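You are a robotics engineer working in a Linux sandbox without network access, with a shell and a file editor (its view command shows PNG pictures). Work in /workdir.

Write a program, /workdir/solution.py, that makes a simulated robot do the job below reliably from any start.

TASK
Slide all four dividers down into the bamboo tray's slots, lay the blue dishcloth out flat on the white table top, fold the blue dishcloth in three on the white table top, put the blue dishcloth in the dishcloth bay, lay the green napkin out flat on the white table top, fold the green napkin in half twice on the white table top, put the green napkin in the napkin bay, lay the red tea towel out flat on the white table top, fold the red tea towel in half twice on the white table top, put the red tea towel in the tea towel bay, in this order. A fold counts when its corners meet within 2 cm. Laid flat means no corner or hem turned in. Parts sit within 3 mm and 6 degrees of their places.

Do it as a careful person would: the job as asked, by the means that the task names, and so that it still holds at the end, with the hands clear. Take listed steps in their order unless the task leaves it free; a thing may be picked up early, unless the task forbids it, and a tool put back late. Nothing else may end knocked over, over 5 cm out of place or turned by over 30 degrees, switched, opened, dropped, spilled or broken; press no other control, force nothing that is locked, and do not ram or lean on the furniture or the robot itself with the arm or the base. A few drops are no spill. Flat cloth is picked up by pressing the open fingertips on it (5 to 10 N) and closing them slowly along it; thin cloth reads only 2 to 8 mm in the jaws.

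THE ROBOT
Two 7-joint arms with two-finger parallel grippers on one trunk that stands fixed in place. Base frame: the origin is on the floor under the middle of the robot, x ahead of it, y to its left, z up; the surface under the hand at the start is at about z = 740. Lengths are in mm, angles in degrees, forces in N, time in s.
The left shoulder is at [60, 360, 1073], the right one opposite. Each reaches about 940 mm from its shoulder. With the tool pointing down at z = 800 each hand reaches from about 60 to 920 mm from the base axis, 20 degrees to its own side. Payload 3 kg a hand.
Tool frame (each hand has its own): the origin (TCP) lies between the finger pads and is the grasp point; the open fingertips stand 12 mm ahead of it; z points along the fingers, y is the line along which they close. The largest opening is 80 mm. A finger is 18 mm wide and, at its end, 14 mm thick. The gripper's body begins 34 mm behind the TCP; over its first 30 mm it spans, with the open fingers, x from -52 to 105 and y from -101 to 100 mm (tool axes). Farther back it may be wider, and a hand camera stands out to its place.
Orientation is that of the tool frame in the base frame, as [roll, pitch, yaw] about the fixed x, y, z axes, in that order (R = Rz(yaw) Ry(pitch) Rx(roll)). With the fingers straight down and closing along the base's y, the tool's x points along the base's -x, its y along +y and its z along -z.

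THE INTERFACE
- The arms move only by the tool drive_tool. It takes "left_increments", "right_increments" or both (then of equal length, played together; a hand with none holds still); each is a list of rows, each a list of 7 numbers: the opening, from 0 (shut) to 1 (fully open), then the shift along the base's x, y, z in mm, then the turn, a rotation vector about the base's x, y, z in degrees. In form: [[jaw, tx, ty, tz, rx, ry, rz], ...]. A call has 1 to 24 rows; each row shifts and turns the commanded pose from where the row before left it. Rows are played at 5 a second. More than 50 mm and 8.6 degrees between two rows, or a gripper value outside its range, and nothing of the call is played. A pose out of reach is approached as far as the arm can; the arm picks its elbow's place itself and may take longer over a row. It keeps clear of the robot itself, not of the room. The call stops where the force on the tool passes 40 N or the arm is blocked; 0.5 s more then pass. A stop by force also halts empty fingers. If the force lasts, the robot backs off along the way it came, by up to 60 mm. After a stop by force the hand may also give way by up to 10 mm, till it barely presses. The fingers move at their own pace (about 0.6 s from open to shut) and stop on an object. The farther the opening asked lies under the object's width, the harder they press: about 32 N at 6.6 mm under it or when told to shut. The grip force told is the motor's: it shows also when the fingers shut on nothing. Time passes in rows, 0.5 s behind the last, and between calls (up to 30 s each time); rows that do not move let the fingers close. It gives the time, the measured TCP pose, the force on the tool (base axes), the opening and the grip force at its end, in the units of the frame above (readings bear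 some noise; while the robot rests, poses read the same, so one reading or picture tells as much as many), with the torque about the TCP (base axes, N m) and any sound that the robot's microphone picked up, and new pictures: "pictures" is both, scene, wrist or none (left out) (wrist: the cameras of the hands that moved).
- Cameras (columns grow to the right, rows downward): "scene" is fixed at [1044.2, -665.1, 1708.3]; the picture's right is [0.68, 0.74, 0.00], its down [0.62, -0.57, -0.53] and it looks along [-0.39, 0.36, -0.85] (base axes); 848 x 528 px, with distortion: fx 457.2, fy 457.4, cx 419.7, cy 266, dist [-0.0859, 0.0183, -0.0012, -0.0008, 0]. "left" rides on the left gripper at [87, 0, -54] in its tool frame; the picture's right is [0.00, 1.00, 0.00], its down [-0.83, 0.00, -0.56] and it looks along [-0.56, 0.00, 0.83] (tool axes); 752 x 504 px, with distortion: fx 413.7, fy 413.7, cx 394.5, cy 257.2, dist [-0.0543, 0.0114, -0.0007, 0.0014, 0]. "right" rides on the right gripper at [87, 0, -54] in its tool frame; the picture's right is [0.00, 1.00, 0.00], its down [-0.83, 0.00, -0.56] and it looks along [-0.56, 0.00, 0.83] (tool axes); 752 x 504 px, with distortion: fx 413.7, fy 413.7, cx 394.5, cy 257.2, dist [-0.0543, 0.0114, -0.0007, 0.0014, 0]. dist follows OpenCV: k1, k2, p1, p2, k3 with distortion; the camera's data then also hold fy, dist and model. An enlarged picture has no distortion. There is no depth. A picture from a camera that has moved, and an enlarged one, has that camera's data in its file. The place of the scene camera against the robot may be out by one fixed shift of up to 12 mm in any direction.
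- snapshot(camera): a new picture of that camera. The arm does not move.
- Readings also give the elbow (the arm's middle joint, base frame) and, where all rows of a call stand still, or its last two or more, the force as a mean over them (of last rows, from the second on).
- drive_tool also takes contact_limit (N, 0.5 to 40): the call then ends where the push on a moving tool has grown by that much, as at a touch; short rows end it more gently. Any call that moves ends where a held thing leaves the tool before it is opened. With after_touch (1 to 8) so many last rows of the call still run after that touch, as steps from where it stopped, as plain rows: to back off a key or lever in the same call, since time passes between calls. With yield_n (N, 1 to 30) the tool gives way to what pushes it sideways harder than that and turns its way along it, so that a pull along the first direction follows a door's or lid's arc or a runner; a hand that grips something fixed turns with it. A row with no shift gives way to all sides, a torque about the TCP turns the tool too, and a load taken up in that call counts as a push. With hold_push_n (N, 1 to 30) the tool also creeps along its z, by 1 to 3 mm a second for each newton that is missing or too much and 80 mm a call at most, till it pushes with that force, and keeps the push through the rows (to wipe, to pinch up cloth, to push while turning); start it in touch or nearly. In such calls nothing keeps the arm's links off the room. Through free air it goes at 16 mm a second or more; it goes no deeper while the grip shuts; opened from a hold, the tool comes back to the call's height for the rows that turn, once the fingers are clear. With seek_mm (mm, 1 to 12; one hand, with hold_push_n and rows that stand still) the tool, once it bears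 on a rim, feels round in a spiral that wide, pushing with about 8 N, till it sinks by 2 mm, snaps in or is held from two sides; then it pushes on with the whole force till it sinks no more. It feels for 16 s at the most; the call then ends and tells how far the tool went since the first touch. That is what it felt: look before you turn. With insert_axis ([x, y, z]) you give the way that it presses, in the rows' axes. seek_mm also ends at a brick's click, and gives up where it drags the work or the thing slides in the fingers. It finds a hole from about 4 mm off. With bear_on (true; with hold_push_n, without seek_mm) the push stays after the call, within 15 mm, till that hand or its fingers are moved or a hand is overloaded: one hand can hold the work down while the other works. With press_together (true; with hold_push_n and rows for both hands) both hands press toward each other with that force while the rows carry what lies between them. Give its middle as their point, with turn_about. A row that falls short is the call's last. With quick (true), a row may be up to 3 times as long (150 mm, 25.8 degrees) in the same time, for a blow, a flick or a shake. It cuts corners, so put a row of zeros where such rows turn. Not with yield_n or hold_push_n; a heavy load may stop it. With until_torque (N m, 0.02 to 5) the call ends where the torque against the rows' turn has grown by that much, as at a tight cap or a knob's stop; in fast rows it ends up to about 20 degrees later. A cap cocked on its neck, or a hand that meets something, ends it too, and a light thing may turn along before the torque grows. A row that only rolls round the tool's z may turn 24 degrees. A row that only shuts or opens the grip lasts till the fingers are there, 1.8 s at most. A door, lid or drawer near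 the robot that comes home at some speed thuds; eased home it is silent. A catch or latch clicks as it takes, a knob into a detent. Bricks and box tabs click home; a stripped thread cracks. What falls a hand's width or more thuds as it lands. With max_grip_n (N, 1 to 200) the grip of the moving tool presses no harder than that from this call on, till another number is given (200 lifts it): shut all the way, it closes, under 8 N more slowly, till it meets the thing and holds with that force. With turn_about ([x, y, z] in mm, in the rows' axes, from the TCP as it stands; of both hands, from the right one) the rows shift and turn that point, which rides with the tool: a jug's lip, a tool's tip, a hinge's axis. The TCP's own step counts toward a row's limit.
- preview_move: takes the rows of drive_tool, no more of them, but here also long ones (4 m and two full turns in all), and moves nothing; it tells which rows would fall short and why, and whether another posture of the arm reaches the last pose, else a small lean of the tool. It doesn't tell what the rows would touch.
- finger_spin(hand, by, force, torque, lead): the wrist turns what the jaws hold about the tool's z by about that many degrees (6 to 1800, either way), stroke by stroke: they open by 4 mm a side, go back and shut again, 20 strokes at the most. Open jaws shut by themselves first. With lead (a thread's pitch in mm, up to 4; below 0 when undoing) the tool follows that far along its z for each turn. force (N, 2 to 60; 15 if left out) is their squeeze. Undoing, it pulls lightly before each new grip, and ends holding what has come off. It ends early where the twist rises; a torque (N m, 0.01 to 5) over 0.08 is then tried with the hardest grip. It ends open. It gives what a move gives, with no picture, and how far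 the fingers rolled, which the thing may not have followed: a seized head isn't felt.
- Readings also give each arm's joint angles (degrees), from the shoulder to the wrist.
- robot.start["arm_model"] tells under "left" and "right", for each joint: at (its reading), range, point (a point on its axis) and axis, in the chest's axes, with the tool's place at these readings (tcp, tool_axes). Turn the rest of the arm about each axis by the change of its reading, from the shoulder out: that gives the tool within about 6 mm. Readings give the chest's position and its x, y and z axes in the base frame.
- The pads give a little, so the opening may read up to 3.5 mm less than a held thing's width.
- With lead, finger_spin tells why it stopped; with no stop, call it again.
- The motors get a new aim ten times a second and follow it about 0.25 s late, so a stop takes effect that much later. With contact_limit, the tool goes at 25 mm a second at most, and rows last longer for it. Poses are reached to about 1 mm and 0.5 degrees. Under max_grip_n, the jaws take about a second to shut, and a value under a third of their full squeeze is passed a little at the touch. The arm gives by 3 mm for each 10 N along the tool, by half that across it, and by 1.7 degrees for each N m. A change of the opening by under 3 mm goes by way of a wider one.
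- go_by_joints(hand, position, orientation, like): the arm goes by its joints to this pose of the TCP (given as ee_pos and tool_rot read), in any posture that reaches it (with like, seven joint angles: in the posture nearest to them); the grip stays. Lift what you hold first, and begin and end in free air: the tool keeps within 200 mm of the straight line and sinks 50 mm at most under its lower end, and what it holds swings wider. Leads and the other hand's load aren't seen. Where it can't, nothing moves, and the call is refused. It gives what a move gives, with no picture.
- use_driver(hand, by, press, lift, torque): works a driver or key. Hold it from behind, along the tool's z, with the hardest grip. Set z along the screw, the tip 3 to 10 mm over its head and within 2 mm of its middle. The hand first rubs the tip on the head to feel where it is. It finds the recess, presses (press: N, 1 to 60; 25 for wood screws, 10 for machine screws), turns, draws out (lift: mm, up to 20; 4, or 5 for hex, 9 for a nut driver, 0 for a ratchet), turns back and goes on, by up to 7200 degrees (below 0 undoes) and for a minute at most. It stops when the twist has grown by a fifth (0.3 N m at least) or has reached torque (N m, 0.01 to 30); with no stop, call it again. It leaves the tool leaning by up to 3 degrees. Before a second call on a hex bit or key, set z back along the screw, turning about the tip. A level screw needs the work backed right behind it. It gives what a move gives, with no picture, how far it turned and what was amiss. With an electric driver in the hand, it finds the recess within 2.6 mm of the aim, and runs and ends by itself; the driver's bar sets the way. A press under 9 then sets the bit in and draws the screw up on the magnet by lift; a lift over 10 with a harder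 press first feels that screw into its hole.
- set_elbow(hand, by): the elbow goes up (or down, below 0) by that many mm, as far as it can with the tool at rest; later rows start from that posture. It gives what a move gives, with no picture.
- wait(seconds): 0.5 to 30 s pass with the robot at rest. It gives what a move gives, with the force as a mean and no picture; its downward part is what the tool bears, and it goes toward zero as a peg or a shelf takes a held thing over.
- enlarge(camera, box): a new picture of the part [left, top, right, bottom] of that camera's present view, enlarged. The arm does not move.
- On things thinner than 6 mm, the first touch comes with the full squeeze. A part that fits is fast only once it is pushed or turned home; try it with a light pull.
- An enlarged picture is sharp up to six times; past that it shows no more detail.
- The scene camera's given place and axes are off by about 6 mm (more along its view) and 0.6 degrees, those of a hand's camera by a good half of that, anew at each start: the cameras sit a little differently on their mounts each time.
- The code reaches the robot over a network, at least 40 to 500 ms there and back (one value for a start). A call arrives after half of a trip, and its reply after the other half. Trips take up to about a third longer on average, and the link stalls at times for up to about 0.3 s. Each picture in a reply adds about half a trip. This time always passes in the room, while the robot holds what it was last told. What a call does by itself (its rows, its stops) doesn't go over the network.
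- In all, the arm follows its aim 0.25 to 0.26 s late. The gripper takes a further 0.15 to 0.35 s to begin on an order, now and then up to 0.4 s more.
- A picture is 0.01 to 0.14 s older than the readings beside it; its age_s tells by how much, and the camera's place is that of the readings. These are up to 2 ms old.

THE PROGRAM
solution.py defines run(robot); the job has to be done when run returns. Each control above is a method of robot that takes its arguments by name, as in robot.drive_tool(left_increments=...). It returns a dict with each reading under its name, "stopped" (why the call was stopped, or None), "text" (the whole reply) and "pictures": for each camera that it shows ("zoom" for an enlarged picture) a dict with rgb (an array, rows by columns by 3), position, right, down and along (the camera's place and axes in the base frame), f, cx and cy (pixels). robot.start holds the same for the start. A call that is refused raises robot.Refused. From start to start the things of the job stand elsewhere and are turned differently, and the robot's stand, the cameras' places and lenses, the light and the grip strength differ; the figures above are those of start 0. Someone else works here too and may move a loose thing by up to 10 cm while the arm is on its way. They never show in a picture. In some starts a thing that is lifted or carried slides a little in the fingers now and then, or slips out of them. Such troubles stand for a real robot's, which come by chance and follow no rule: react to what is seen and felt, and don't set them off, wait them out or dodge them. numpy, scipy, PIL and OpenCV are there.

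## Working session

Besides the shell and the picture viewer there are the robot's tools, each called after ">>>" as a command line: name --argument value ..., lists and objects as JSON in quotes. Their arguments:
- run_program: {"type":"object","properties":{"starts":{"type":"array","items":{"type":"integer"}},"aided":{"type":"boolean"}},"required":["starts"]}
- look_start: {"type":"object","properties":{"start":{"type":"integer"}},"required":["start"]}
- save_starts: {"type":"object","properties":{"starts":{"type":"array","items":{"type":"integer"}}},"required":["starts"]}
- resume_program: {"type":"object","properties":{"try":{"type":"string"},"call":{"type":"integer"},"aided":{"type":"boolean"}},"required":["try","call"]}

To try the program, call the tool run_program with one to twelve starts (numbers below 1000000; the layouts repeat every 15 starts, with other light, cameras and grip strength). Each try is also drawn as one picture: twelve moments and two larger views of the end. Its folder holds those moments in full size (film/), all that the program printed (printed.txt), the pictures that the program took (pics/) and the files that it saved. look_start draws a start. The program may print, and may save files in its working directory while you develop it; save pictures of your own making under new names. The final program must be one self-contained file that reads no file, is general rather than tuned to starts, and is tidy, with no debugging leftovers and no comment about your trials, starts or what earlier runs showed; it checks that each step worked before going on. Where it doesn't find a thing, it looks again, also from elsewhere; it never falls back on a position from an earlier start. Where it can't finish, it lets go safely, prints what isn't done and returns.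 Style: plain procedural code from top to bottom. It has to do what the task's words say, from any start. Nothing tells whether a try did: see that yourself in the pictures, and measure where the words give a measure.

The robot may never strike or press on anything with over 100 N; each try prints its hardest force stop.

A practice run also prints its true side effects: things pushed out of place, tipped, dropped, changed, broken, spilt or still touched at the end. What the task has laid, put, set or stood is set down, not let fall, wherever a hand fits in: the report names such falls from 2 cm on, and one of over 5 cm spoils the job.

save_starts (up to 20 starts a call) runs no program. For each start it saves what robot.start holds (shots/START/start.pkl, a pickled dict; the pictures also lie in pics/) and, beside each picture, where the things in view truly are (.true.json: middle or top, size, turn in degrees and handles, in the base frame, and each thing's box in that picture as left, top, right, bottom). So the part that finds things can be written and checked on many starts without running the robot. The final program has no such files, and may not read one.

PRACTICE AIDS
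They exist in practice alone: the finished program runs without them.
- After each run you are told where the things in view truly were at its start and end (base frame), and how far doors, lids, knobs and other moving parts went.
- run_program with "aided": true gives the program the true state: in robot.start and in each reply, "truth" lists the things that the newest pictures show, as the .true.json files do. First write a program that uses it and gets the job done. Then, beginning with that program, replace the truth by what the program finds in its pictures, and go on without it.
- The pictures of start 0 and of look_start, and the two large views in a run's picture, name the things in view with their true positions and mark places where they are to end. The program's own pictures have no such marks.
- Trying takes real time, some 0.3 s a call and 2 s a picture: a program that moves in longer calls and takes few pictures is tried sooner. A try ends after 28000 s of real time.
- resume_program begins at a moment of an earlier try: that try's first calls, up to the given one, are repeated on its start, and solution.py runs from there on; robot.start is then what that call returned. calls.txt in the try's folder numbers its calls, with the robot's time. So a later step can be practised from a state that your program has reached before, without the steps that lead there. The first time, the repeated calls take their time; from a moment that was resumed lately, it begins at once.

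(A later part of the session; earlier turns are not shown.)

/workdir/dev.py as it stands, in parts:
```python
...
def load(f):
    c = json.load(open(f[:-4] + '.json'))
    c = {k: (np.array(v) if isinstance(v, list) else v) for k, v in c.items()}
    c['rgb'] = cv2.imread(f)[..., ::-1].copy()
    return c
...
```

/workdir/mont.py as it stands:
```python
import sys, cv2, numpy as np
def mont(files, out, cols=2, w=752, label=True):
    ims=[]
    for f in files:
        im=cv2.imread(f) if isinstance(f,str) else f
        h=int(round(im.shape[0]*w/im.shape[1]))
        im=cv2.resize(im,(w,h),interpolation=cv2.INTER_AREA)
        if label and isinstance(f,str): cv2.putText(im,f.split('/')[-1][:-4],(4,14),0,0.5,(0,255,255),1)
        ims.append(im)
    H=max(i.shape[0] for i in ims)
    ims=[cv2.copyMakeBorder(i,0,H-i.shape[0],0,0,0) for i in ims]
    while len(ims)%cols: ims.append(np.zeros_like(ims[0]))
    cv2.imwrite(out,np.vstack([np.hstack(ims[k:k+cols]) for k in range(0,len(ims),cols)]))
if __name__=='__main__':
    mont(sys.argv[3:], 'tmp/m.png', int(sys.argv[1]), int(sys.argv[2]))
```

```bash
cd /workdir; for k in 45 48 54 46 53; do sed 's/np.float64//g' runs/010_start$k/notes.txt | cut -c1-190 | tail -n +4; done; head -1 runs/010_start45/notes.txt; cat > rounds.py <<'EOF'
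import sys, glob, mont, cv2, numpy as np
run, cols, w = sys.argv[1], int(sys.argv[2]), int(sys.argv[3]); ims = []
for k in sys.argv[4:]:
    fs = sorted(glob.glob(f'runs/{run}_start{k}/r*.png'), key=lambda f: int(''.join(c for c in f.split('/')[-1] if c.isdigit())))
    row = [cv2.imread(f) for f in fs]
    while len(row) % cols: row.append(np.zeros((460, 460, 3), np.uint8))
    ims += [cv2.resize(i, (460, 460)) for i in row]
mont.mont(ims, 'tmp/m.png', cols, w)
EOF
grep -h "^\[.*\] \(blue\|green\|red\)" runs/010_start*/notes.txt
```

```text
[21] blue dishcloth 3 68.8
[22] round 0 71.5 area 27618.371625048385 (186.83041381835938, 212.92437744140625) 0.6942647370370824
[26] pinch [((755.8), 4.8)] [('right', (756.0), 2.5)] 84.1
[27] hung 2.3 None
[30] round 1 95.9 area 31449.769944787797 (328.12091064453125, 161.7982635498047) 0.592392713986675
[34] pinch [((755.7), 6.5), ((757.1), 6.3)] [('right', (755.7), 3.0), ('left', (755.7), 0.3)] 116.7
[36] round 2 122.8 area 32530.16529346991 (322.96343994140625, 165.4895477294922) 0.6086425897030397
[40] pinch [((755.7), 5.4), ((755.9), 7.0)] [('right', (755.6), 3.8), ('left', (755.7), 0.2)] 136.9
[42] round 3 142.5 area 33011.29587133961 (324.1251220703125, 169.31390380859375) 0.6015299512734348
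[46] pinch [((755.7), 7.3), ((755.6), 6.7)] [('right', (755.6), 3.9), ('left', (755.9), 0.5)] 161.6
[48] round 4 167.0 area 33862.3922166773 (190.64955139160156, 289.5626525878906) 0.6133936865084189
[52] pinch [((755.7), 6.5), ((755.7), 6.2)] [('right', (755.5), 4.5), ('left', (755.7), 0.0)] 181.5
[54] round 5 187.0 area 34462.34503618057 (194.00518798828125, 286.7536315917969) 0.6194732475555218
[58] pinch [((755.6), 6.3), ((755.8), 6.1)] [('right', (755.5), 3.9), ('left', (755.8), 3.0)] 211.1
[62] round 6 222.2 area 21782.671613290673 (181.04898071289062, 174.0342254638672) 0.6913220281611618
[21] blue dishcloth 8 74.1
[22] round 0 77.0 area 28447.86701606994 (190.08468627929688, 209.27874755859375) 0.7151175743384649
[26] pinch [((755.6), 6.6)] [('left', (756.0), 0.2)] 86.7
[29] round 1 97.1 area 28931.327981900307 (193.73745727539062, 207.49952697753906) 0.719677064338821
[33] pinch [((755.8), 6.5)] [('left', (755.7), 2.5)] 106.3
[34] hung 0.2 stopped in row 12 (left hand): the held thing left the tool; the commanded pose is now the measured one
[36] round 2 115.8 area 20688.528060241137 (161.665283203125, 173.32931518554688) 0.7383134909414034
[40] pinch [((760.6), 6.4), ((756.6), 6.3)] [('right', (761.1), 0.0), ('left', (755.8), 2.4)] 130.5
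[42] round 3 135.7 area 21720.108026469825 (132.0389862060547, 228.19967651367188) 0.7208497884005295
[46] pinch [((761.6), 6.6), ((755.4), 6.5)] [('right', (761.3), 0.1), ('left', (755.6), 2.5)] 147.9
[48] round 4 155.3 area 22290.85796133522 (132.33840942382812, 232.06341552734375) 0.7258287959242412
[52] pinch [((761.6), 6.7), ((755.4), 6.5)] [('right', (761.7), 0.0), ('left', (755.6), 3.0)] 172.4
[54] round 5 179.3 area 22713.416390849743 (143.24307250976562, 223.1611328125) 0.7105428562206868
[58] pinch [((761.7), 7.0), ((755.4), 6.5)] [('right', (761.3), 0.2), ('left', (755.7), 2.3)] 195.5
[60] round 6 202.6 area 23015.098933156347 (150.98910522460938, 216.94610595703125) 0.7026116967011412
[21] blue dishcloth 8 71.7
[22] round 0 74.6 area 28651.341557129053 (208.92501831054688, 184.0) 0.7453095568431658
[26] pinch [((755.6), 6.3)] [('left', (755.7), 0.0)] 84.4
[29] round 1 96.1 area 29318.427005464677 (212.3693084716797, 187.3789520263672) 0.7367635082765326
[33] pinch [((755.8), 6.1)] [('left', (755.8), 2.3)] 107.0
[34] hung 2.3 None
[37] round 2 121.1 area 45679.46520150767 (257.66497802734375, 248.25372314453125) 0.7141177816683584
[41] pinch [((757.9), 7.9), ((755.8), 5.6)] [('right', (757.7), 4.2), ('left', (755.8), 0.0)] 141.6
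[43] round 3 148.2 area 44875.14254917126 (252.41766357421875, 250.47344970703125) 0.7097810519578547
[47] pinch [((757.6), 7.1), ((755.5), 6.1)] [('right', (760.8), 3.9), ('left', (755.9), 0.0)] 165.3
[49] round 4 172.5 area 45310.785934757645 (254.58700561523438, 246.56781005859375) 0.7218201215033497
[53] pinch [((758.0), 6.6), ((755.7), 7.1)] [('right', (757.7), 3.7), ('left', (755.8), 0.0)] 190.2
[55] round 5 196.9 area 45166.66023943777 (252.3898468017578, 250.15426635742188) 0.7153822899663025
[59] pinch [((757.9), 6.2), ((755.4), 7.1)] [('right', (758.6), 4.8), ('left', (756.3), 2.6)] 208.7
[61] stretched 247.02894567236447 268.1 [(2.3, [-0.2, -2.7, 0.1]), (4.7, [0.1, 3.4, -0.2])] stopped in row 5 (right hand): the force on the tool changed by as much as was asked; the commande
[62] laid [2.3, 2.9] None
[64] round 6 228.2 area 49069.24615922874 (257.4620361328125, 247.35179138183594) 0.7705150510516998
[21] green napkin 3 67.6
[22] round 0 71.8 area 16965.003568130094 (176.34384155273438, 156.05783081054688) 0.61646452804229
[26] pinch [((753.4), 7.4)] [('left', (753.5), 2.2)] 85.0
[27] hung 2.2 None
[30] round 1 99.7 area 34234.08818782594 (279.2346496582031, 164.62249755859375) 0.7447324382827547
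[34] pinch [((753.5), 9.4), ((753.5), 8.1)] [('right', (753.5), 0.7), ('left', (753.3), 2.2)] 115.9
[36] round 2 122.7 area 34729.823148452575 (281.5794372558594, 162.26510620117188) 0.7601100886585623
[40] pinch [((754.5), 7.9), ((754.1), 7.4)] [('right', (754.7), 0.0), ('left', (753.9), 1.1)] 138.0
[42] round 3 144.8 area 33602.90922207413 (271.40283203125, 160.25242614746094) 0.7726056687781198
[46] pinch [((754.7), 7.7), ((754.0), 7.8)] [('right', (754.9), 1.6), ('left', (754.1), 1.3)] 163.2
[50] round 4 175.1 area 16543.956367728533 (139.42440795898438, 161.6812286376953) 0.7339068922091342
[54] pinch [((754.1), 6.6)] [('right', (754.1), 1.2)] 189.1
[55] hung 0.3 None
[57] round 5 196.3 area 16326.629341575084 (135.61083984375, 166.07284545898438) 0.7249423992202205
[61] pinch [((754.1), 7.4)] [('right', (753.7), 2.3)] 211.3
[62] hung 2.3 None
[65] round 6 223.2 area 32289.990993842584 (261.0411376953125, 148.86521911621094) 0.8309324686083003
[25] red tea towel 3 84.1
[26] round 0 87.8 area 18324.68857001327 (109.32321166992188, 244.2427978515625) 0.6862817569635742
[30] pinch [((756.1), 6.9)] [('left', (755.6), 2.1)] 102.4
[31] hung 2.1 None
[34] round 1 116.1 area 41174.994783341914 (374.0576477050781, 201.4888916015625) 0.5463159832276372
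[38] pinch [((754.8), 6.3)] [('left', (754.7), 0.2)] 131.9
[40] round 2 137.7 area 41930.67324360303 (371.95050048828125, 204.23321533203125) 0.5519761505872959
[44] pinch [((754.9), 6.2), ((754.7), 7.3)] [('right', (755.0), 0.2), ('left', (754.8), 0.1)] 155.8
[46] round 3 163.8 area 41782.25609972596 (361.30584716796875, 212.744140625) 0.5435747678758485
[50] pinch [((754.8), 6.8), ((754.5), 6.1)] [('right', (754.9), 0.0), ('left', (755.0), 1.5)] 179.8
[52] round 4 187.0 area 42093.539283928956 (193.0753173828125, 405.5301818847656) 0.5376077286602795
[56] pinch [((754.7), 6.7), ((754.6), 7.0)] [('right', (754.8), 2.0), ('left', (754.8), 2.6)] 202.7
[58] stretched 186.4703997957853 220.7 [(2.6, [0.3, -0.8, 0.1]), (2.0, [-0.1, 0.5, 0.5])] stopped in row 7 (right hand): the force on the tool changed by as much as was asked; the commanded 
[59] laid [2.6, 1.9] None
[61] round 5 222.4 area 73857.24141932714 (271.9638671875, 332.0366516113281) 0.817891790517926
[65] pinch [((753.7), 6.0), ((754.5), 8.2)] [('right', (754.0), 1.8), ('left', (754.9), 7.0)] 235.3
[67] stretched 254.42427164089517 291.70000000000005 [(2.6, [-0.3, -2.8, -0.8]), (1.8, [0.4, 1.8, -0.6])] stopped in row 7 (right hand): the force on the tool changed by as much as was asked
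[68] laid [2.6, 1.9] None
[70] round 6 252.9 area 93292.88391659484 (375.38555908203125, 265.68902587890625) 0.9353999458025343
[0] /workdir/runs/010_start45 45
[21] blue dishcloth 3 68.8
[21] green napkin 3 67.6
[25] red tea towel 3 87.9
[21] blue dishcloth 8 74.1
[26] green napkin 8 78.3
[25] red tea towel 8 90.7
[21] blue dishcloth 3 63.6
[21] green napkin 3 73.1
[25] red tea towel 3 84.1
[21] blue dishcloth 8 71.7
[21] green napkin 8 70.4
[34] red tea towel 8 114.6
```

```bash
cd /workdir && python3 rounds.py 010 7 280 45 48 51 54 46 49 52 55; sed -n 23,42p runs/010_start45/calls.log | cut -c1-330
```

```text
23 real 161 sim 75.9 drive_tool rows 15 {'quick': True} | l [418.1, 469.2, 1049.1] [-179.9, -0.1, -179.4] f [-0.2, -0.2, 0.6] w 80.2 | r [614.7, 5.3, 845.8] [-180.0, -0.1, -139.3] f [-0.9, -0.1, 1.4] w 30.0
24 real 165 sim 77.3 drive_tool rows 4 {} | r [615.4, 4.5, 761.8] [-180.0, 0.0, -139.3] f [-0.5, -0.3, 0.4] w 30.0
25 real 170 sim 79.0 drive_tool rows 5 {'hold_push_n': 7} | r [615.8, 4.6, 755.8] [179.7, 0.1, -139.3] f [-0.89, 0.09, 3.92] w 29.8
26 real 190 sim 84.1 drive_tool rows 6 {'hold_push_n': 7} | r [616.5, 5.1, 756.0] [179.8, 0.4, -139.2] f [-0.33, 0.12, 7.15] w 2.5
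27 real 207 sim 87.2 drive_tool rows 12 {'pictures': 'wrist', 'quick': True} | r [639.0, -288.3, 1104.1] [-179.7, -0.2, -90.0] f [-0.29, -0.7, 0.52] w 2.3
28 real 223 sim 90.9 drive_tool rows 14 {} | r [639.6, 137.4, 765.0] [-179.9, 0.0, -90.0] f [-0.8, 0.0, -0.2] w 2.3
29 real 230 sim 92.8 drive_tool rows 4 {} | r [640.0, 137.3, 833.1] [180.0, 0.1, -90.1] f [0.5, -0.5, -0.5] w 30.1
30 real 239 sim 95.9 drive_tool rows 8 {'pictures': 'wrist', 'quick': True} | l [418.7, 469.7, 1049.6] [-179.9, -0.2, 179.7] f [0.2, 0.0, 0.3] w 80.2 | r [525.8, -39.4, 1127.0] [179.9, -34.4, 0.1] f [0.3, -1.5, 0.0] w 80.0
31 real 244 sim 99.9 drive_tool rows 10 {'quick': True} | l [639.1, 147.0, 847.7] [180.0, 0.3, 152.6] f [-0.3, 0.4, 0.3] w 30.0 | r [719.6, -69.6, 845.1] [-179.9, 0.0, -113.7] f [-0.6, -0.4, 1.0] w 29.8
32 real 251 sim 102.2 drive_tool rows 4 {} | l [641.9, 146.7, 760.5] [-179.8, -0.3, 153.1] f [-0.2, 1.1, 0.3] w 30.0 | r [719.1, -70.0, 762.3] [-179.9, 0.0, -113.7] f [0.5, -0.7, -0.7] w 29.8
33 real 258 sim 103.8 drive_tool rows 5 {'hold_push_n': 7} | l [642.4, 146.5, 757.1] [-179.6, -0.2, 153.1] f [-0.98, 0.04, 4.78] w 30.2 | r [719.4, -69.9, 755.7] [179.9, 0.1, -113.6] f [-0.98, -0.32, 3.93] w 30.2
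34 real 301 sim 116.7 drive_tool rows 6 {'hold_push_n': 7} | l [643.2, 145.3, 755.7] [-179.8, 0.2, 152.9] f [-0.83, -1.2, 7.13] w 0.3 | r [719.4, -68.2, 755.7] [180.0, 0.0, -113.6] f [-1.77, 1.9, 6.68] w 3.0
35 real 310 sim 120.0 drive_tool rows 4 {} | l [643.5, 146.1, 821.7] [179.6, 0.0, 152.9] f [0.6, 0.2, -0.3] w 29.7 | r [719.4, -69.8, 821.6] [-180.0, -0.1, -113.6] f [0.6, -0.5, -0.2] w 29.8
36 real 316 sim 122.8 drive_tool rows 10 {'pictures': 'wrist', 'quick': True} | l [417.9, 470.0, 1050.0] [180.0, 0.0, -179.8] f [0.0, -0.3, 0.2] w 29.7 | r [526.3, -38.7, 1127.3] [179.9, -34.3, 0.3] f [-0.2, 0.7, 0.3] w 80.3
37 real 320 sim 125.9 drive_tool rows 9 {'quick': True} | l [646.8, 144.8, 845.9] [-179.8, -0.3, 155.6] f [0.1, -0.5, 0.1] w 29.7 | r [726.7, -70.1, 846.3] [-179.9, 0.2, -112.5] f [-0.7, 0.3, 2.2] w 29.7
38 real 324 sim 127.4 drive_tool rows 4 {} | l [646.9, 144.0, 761.2] [-179.8, -0.1, 155.7] f [-0.8, -0.1, 0.1] w 29.7 | r [726.0, -71.2, 762.4] [-179.9, 0.2, -112.4] f [-0.5, -0.2, 0.7] w 29.7
39 real 328 sim 129.0 drive_tool rows 5 {'hold_push_n': 7} | l [647.3, 144.4, 755.9] [-179.6, -0.1, 155.7] f [-0.66, 0.29, 4.45] w 29.7 | r [726.0, -71.0, 755.7] [-180.0, 0.3, -112.4] f [-0.1, 0.02, 3.54] w 29.7
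40 real 358 sim 136.9 drive_tool rows 6 {'hold_push_n': 7} | l [648.5, 142.5, 755.7] [-180.0, 0.3, 155.7] f [0.24, -3.56, 7.16] w 0.2 | r [726.4, -69.0, 755.6] [179.8, 0.1, -112.1] f [-3.14, 2.27, 6.78] w 3.8
41 real 368 sim 139.8 drive_tool rows 4 {} | l [647.2, 144.5, 822.1] [179.9, -0.1, 155.7] f [0.4, -0.4, -1.4] w 30.1 | r [725.6, -71.3, 820.2] [-179.9, -0.2, -112.1] f [-0.5, 0.4, -1.5] w 29.6
42 real 374 sim 142.5 drive_tool rows 9 {'pictures': 'wrist', 'quick': True} | l [419.8, 471.1, 1050.2] [179.8, 0.1, -179.8] f [-0.7, 0.5, 0.4] w 30.1 | r [528.0, -40.5, 1126.7] [-180.0, -34.4, 0.0] f [-0.3, -0.5, -0.4] w 80.0
```

View /workdir/tmp/m.png

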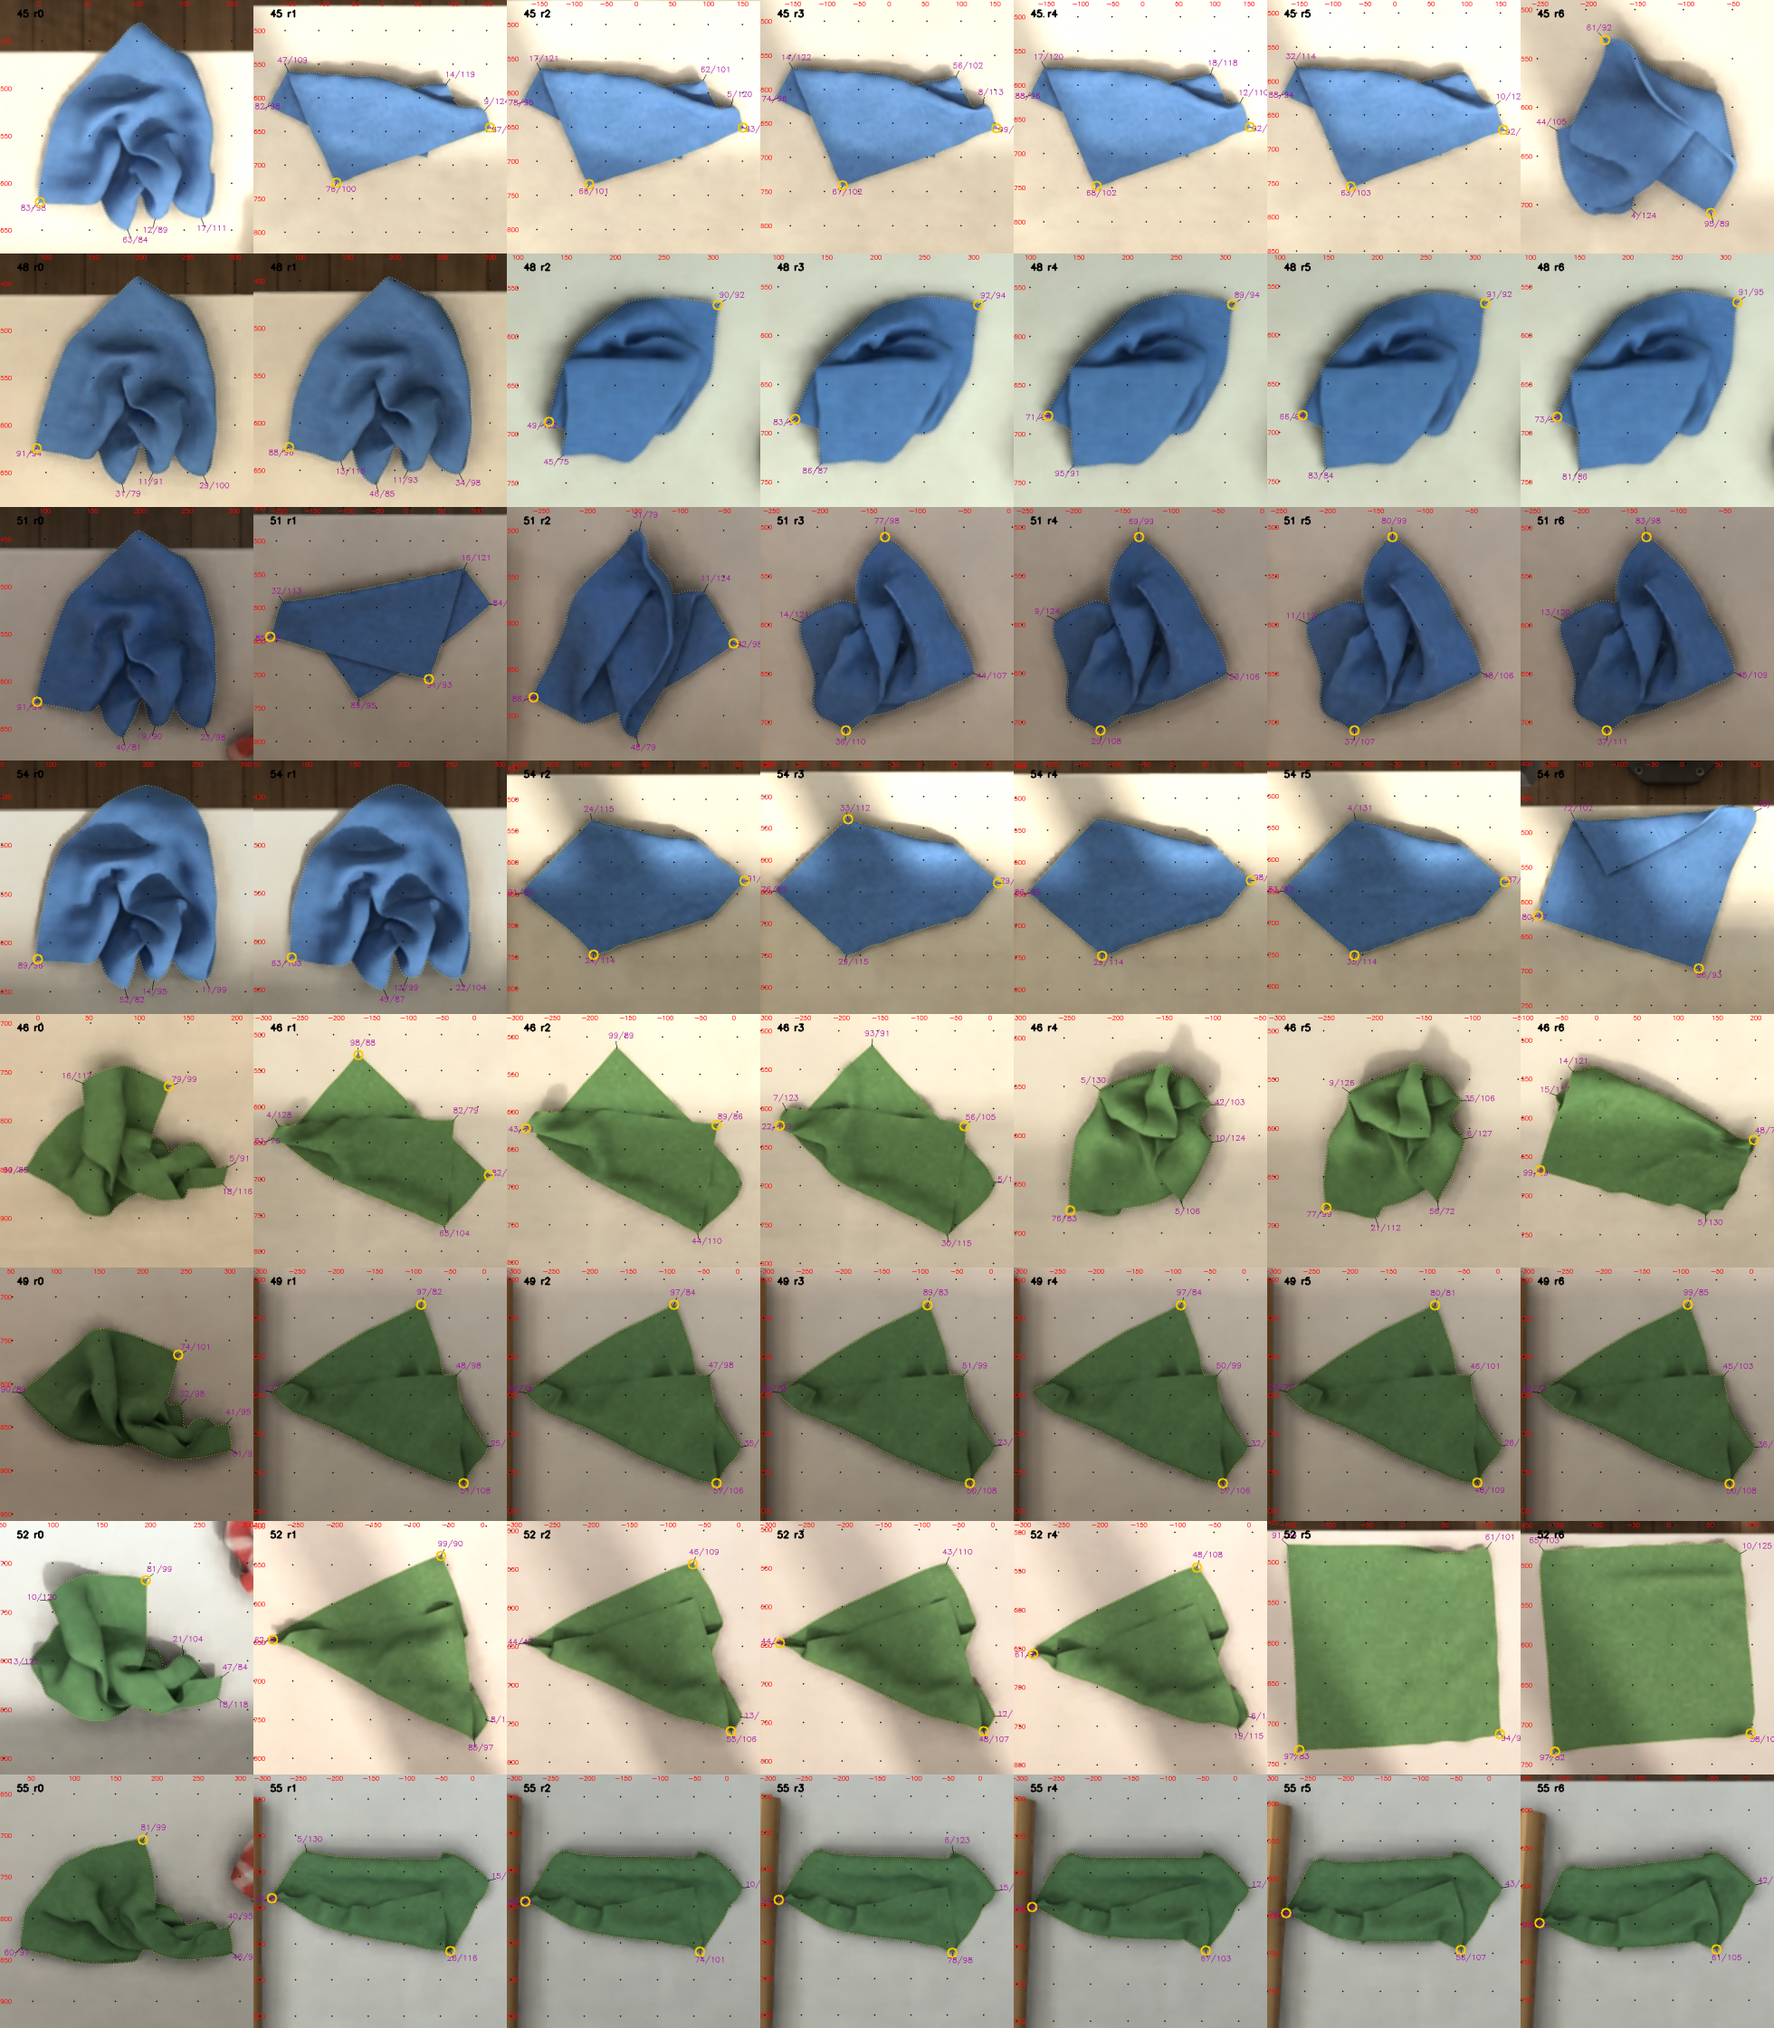

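```bash
cd /workdir && python3 rounds.py 010 7 280 47 50 53 56; for k in 47 50 56 52 49 55 51; do echo == $k; sed 's/np.float64//g' runs/010_start$k/notes.txt | grep -v round | cut -c1-150 | tail -n +5; done
```

```text
== 47
[30] pinch [((755.4), 7.5)] [('left', (755.5), 0.1)] 101.1
[36] pinch [((755.5), 6.9)] [('left', (755.6), 0.0)] 121.0
[42] pinch [((755.2), 6.4)] [('left', (755.5), 0.0)] 143.0
[48] pinch [((755.3), 7.9)] [('left', (755.4), 0.2)] 157.8
[54] pinch [((755.3), 6.6)] [('left', (755.5), 0.0)] 177.1
[60] pinch [((755.5), 7.2)] [('left', (755.6), 0.1)] 196.1
== 50
[30] pinch [((756.2), 6.7)] [('left', (756.3), 2.4)] 103.4
[31] hung 2.4 None
[38] pinch [((753.8), 6.9)] [('left', (753.8), 0.0)] 129.4
[44] pinch [((753.6), 8.2)] [('left', (754.0), 0.2)] 142.2
[50] pinch [((754.5), 7.7), ((753.7), 9.1)] [('right', (754.7), 0.0), ('left', (754.0), 0.2)] 158.7
[56] pinch [((754.8), 7.5), ((753.8), 7.4)] [('right', (754.5), 1.7), ('left', (753.7), 0.0)] 180.1
[62] pinch [((757.0), 6.5), ((753.6), 8.4)] [('right', (756.8), 0.0), ('left', (753.9), 1.4)] 202.1
== 56
[39] pinch [((754.6), 6.6)] [('left', (754.7), 2.1)] 127.8
[40] hung 2.1 None
[47] pinch [((798.0), 6.4)] [('right', (798.2), 0.2)] 152.1
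[53] pinch [((798.3), 7.5), ((783.2), 0.3)] [('right', (798.3), 0.1), ('left', (753.8), 0.0)] 169.3
[59] pinch [((767.1), 7.0), ((753.7), 8.4)] [('right', (767.0), 1.6), ('left', (753.7), 2.0)] 188.6
[61] stretched 196.0407355627906 252.4 [(1.9, [0.3, -2.8, 0.9]), (1.5, [-0.7, 3.0, -0.1])] stopped in row 9 (left hand): the force on the tool changed
[62] laid [1.9, 1.5] None
[68] pinch [((798.4), -0.6), ((846.3), -0.8)] [('right', (788.5), 15.3), ('left', (839.2), 15.3)] 214.3
[76] pinch [((798.7), 0.1), ((844.7), 0.0)] [('right', (791.8), 19.1), ('left', (837.1), 19.1)] 232.2
== 52
[26] pinch [((753.4), 6.9)] [('left', (753.7), 1.7)] 92.0
[27] hung 1.7 None
[34] pinch [((753.9), 7.7), ((753.2), 7.9)] [('right', (754.0), 1.5), ('left', (753.4), 0.8)] 121.4
[40] pinch [((851.2), 0.4), ((857.4), 0.1)] [('right', (838.8), 0.0), ('left', (844.9), 0.2)] 138.1
[46] pinch [((753.9), 5.7), ((756.7), 7.3)] [('right', (753.9), 0.0), ('left', (756.3), 1.9)] 163.6
[52] pinch [((753.8), 8.3), ((753.4), 7.4)] [('right', (753.9), 2.0), ('left', (753.6), 1.8)] 187.0
[54] stretched 223.0412293725086 239.39999999999998 [(1.8, [-0.7, -0.8, 0.0]), (2.0, [-0.8, 0.3, -0.1])] stopped in row 5 (left hand): the force on th
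[55] laid [1.7, 2.0] None
[61] pinch [((753.3), 7.3), ((753.6), 6.7)] [('right', (753.6), 1.4), ('left', (753.4), 1.9)] 220.8
[63] stretched 231.29007760818448 233.39999999999998 [(2.0, [-0.3, -1.5, -0.6]), (1.4, [0.0, 1.5, -0.4])] stopped in row 3 (left hand): the force on t
[64] laid [2.0, 1.3] None
== 49
[31] pinch [((753.3), 6.1)] [('left', (753.5), 1.5)] 90.7
[32] hung 1.5 None
[39] pinch [((840.5), 0.8), ((857.1), 0.1)] [('right', (806.2), 0.0), ('left', (819.1), 0.0)] 116.0
[45] pinch [((853.9), -0.2), ((853.9), 0.1)] [('right', (828.8), 0.0), ('left', (822.1), 0.1)] 130.0
[51] pinch [((832.0), -0.2), ((856.3), 0.2)] [('right', (796.5), 0.0), ('left', (818.4), 0.0)] 146.8
[57] pinch [((831.4), -0.3), ((862.4), -0.3)] [('right', (806.3), 0.1), ('left', (832.7), 0.3)] 162.2
[63] pinch [((831.9), 0.1), ((859.4), -0.2)] [('right', (803.8), 0.2), ('left', (823.8), 0.0)] 178.1
== 55
[26] pinch [((753.4), 8.3)] [('left', (753.5), 1.6)] 90.3
[27] hung 1.6 None
[34] pinch [((798.2), 6.4), ((783.9), 0.6)] [('right', (798.1), 0.0), ('left', (754.1), 0.0)] 116.6
[40] pinch [((798.1), 6.9), ((766.7), 0.2)] [('right', (798.1), 0.3), ('left', (754.2), 0.0)] 136.3
[46] pinch [((798.1), 7.2), ((782.8), 0.1)] [('right', (798.0), 0.2), ('left', (754.4), 0.0)] 156.1
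[52] pinch [((798.2), 9.5), ((783.5), 0.1)] [('right', (798.0), 0.0), ('left', (754.1), 0.2)] 176.4
[58] pinch [((798.2), 7.9), ((782.2), 0.1)] [('right', (798.0), 0.0), ('left', (753.9), 0.0)] 196.7
== 51
[26] pinch [((756.0), 6.8)] [('left', (755.8), 2.5)] 84.3
[27] hung 2.6 None
[34] pinch [((755.8), 5.9), ((757.8), 6.6)] [('right', (755.6), 3.3), ('left', (757.8), 1.2)] 118.4
[42] pinch [((755.5), 6.3), ((755.6), 6.3)] [('right', (755.5), 3.5), ('left', (755.8), 3.0)] 144.7
[50] pinch [((867.2), -1.0), ((870.2), 0.1)] [('right', (855.5), 0.0), ('left', (859.0), 0.0)] 164.8
[56] pinch [((872.0), -0.6), ((872.5), 0.0)] [('right', (858.9), 0.3), ('left', (862.6), 0.1)] 181.4
[62] pinch [((869.5), 0.0), ((870.7), 0.2)] [('right', (858.6), 0.0), ('left', (859.7), 0.0)] 197.7
```

View /workdir/tmp/m.png

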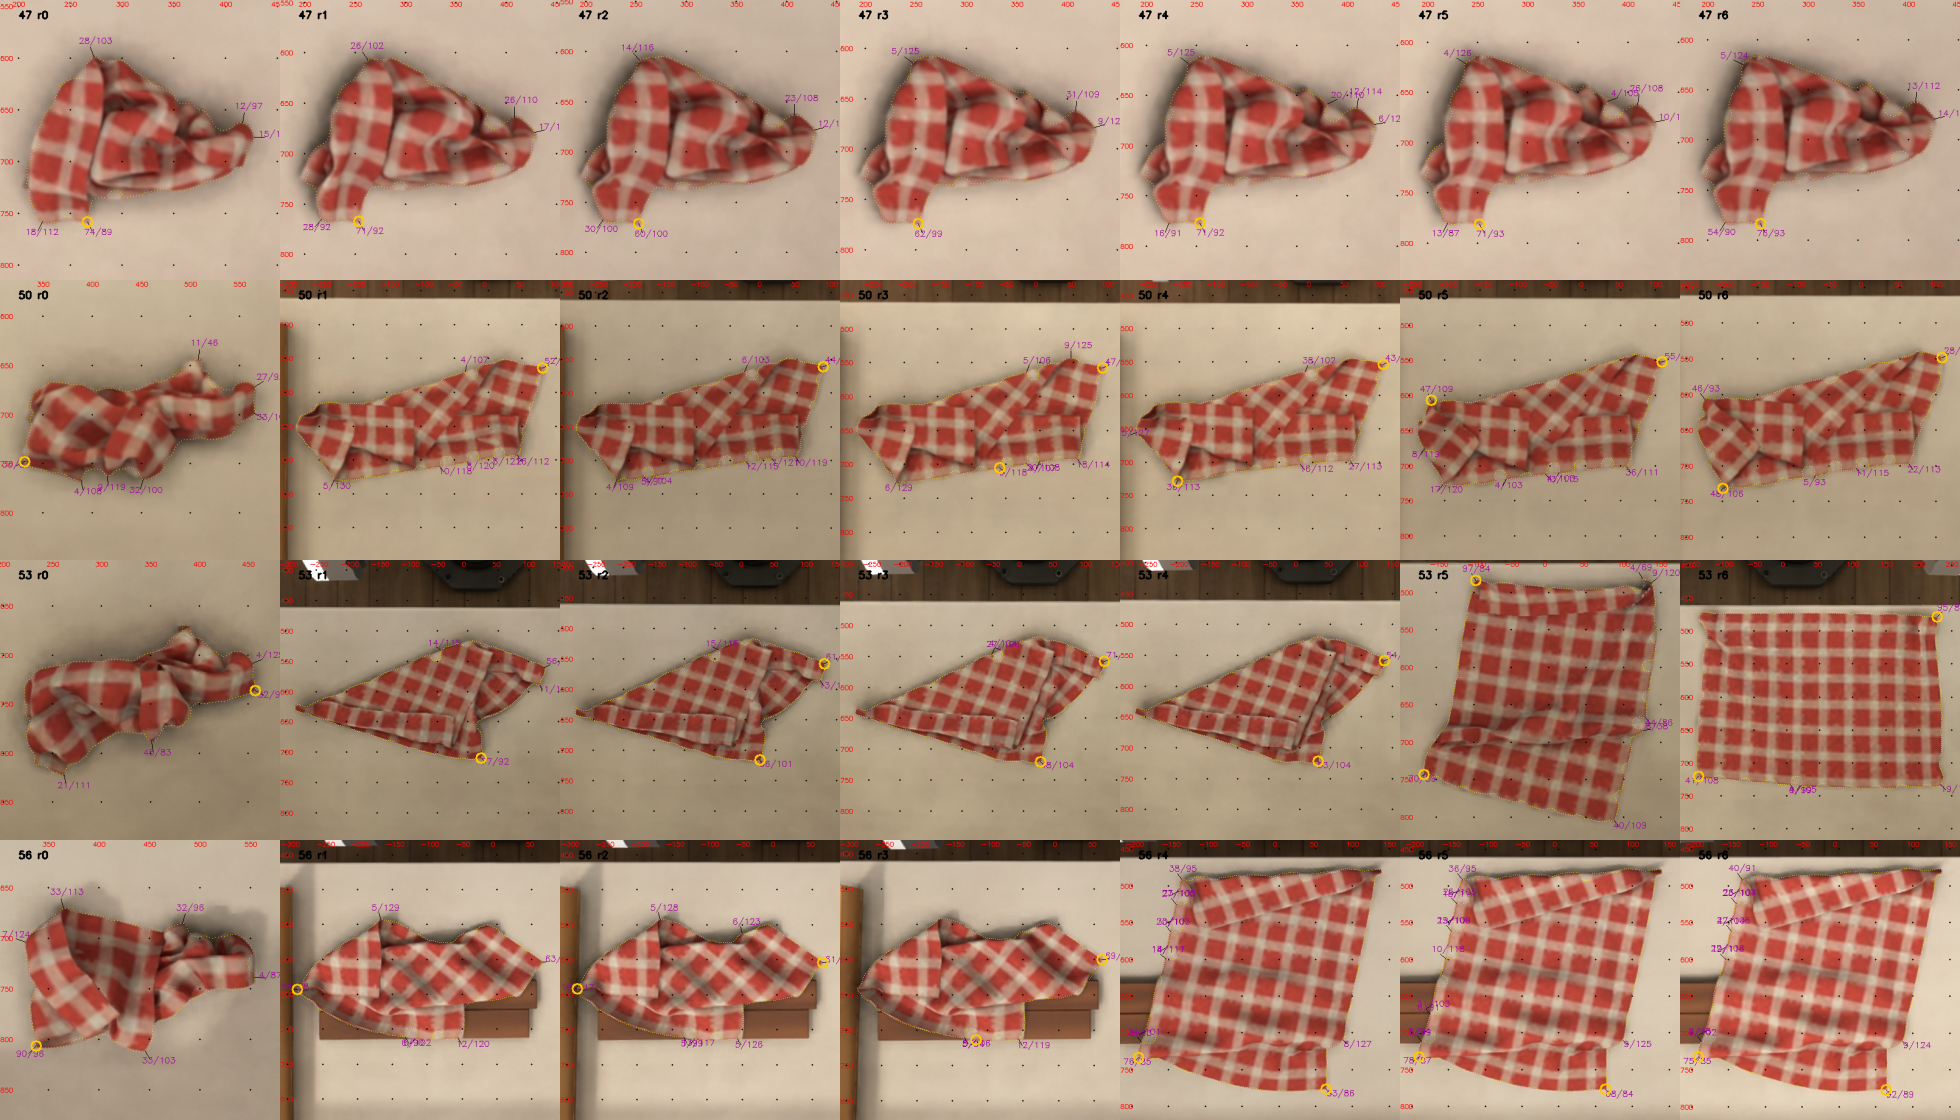

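```bash
cd /workdir && python3 - <<'EOF'
import glob, json, mont, numpy as np
fs=[]
for k in (46,49,52,55,53,50,45,54):
    for f in sorted(glob.glob(f'runs/010_start{k}/pics/*_left.png')+glob.glob(f'runs/010_start{k}/pics/*_right.png')):
        m=json.load(open(f[:-4]+'.json'))
        if abs(m['position'][0]-640)<6 and abs(m['along'][1])>0.5 and m['position'][2]>1100 and int(f.split('/')[-1][:3])>28: fs.append(f); print(f, np.round(m['position'])); break
fs+= [sorted(glob.glob(f'runs/010_start{k}/pics/*_scene.png'))[i] for k,i in ((52,1),(53,1),(53,2),(54,1))]
mont.mont(fs,'tmp/m.png',4,490)
EOF
```

```text
runs/010_start46/pics/039_left.png [ 641.  329. 1225.]
runs/010_start49/pics/047_left.png [ 638.  328. 1228.]
runs/010_start52/pics/040_left.png [ 640.  330. 1226.]
runs/010_start55/pics/039_left.png [ 640.  329. 1229.]
runs/010_start53/pics/045_left.png [ 639.  446. 1346.]
runs/010_start50/pics/045_left.png [ 639.  445. 1345.]
runs/010_start45/pics/039_right.png [ 639. -374. 1158.]
runs/010_start54/pics/049_left.png [ 641.  292. 1157.]Traceback (most recent call last):
  File "<stdin>", line 7, in <module>
IndexError: list index out of range
```

```bash
cd /workdir && ls runs/010_start5[234]/pics/*_scene.png; python3 mont.py 4 490 runs/010_start46/pics/039_left.png runs/010_start49/pics/047_left.png runs/010_start52/pics/040_left.png runs/010_start55/pics/039_left.png runs/010_start53/pics/045_left.png runs/010_start50/pics/045_left.png runs/010_start45/pics/039_right.png runs/010_start54/pics/049_left.png $(ls runs/010_start5[234]/pics/*_scene.png | grep -v 000_) $(ls runs/010_start53/film/* | head -0)
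```

```text
runs/010_start52/pics/000_scene.png
runs/010_start52/pics/077_scene.png
runs/010_start52/pics/088_scene.png
runs/010_start53/pics/000_scene.png
runs/010_start54/pics/000_scene.png
runs/010_start54/pics/086_scene.png
```

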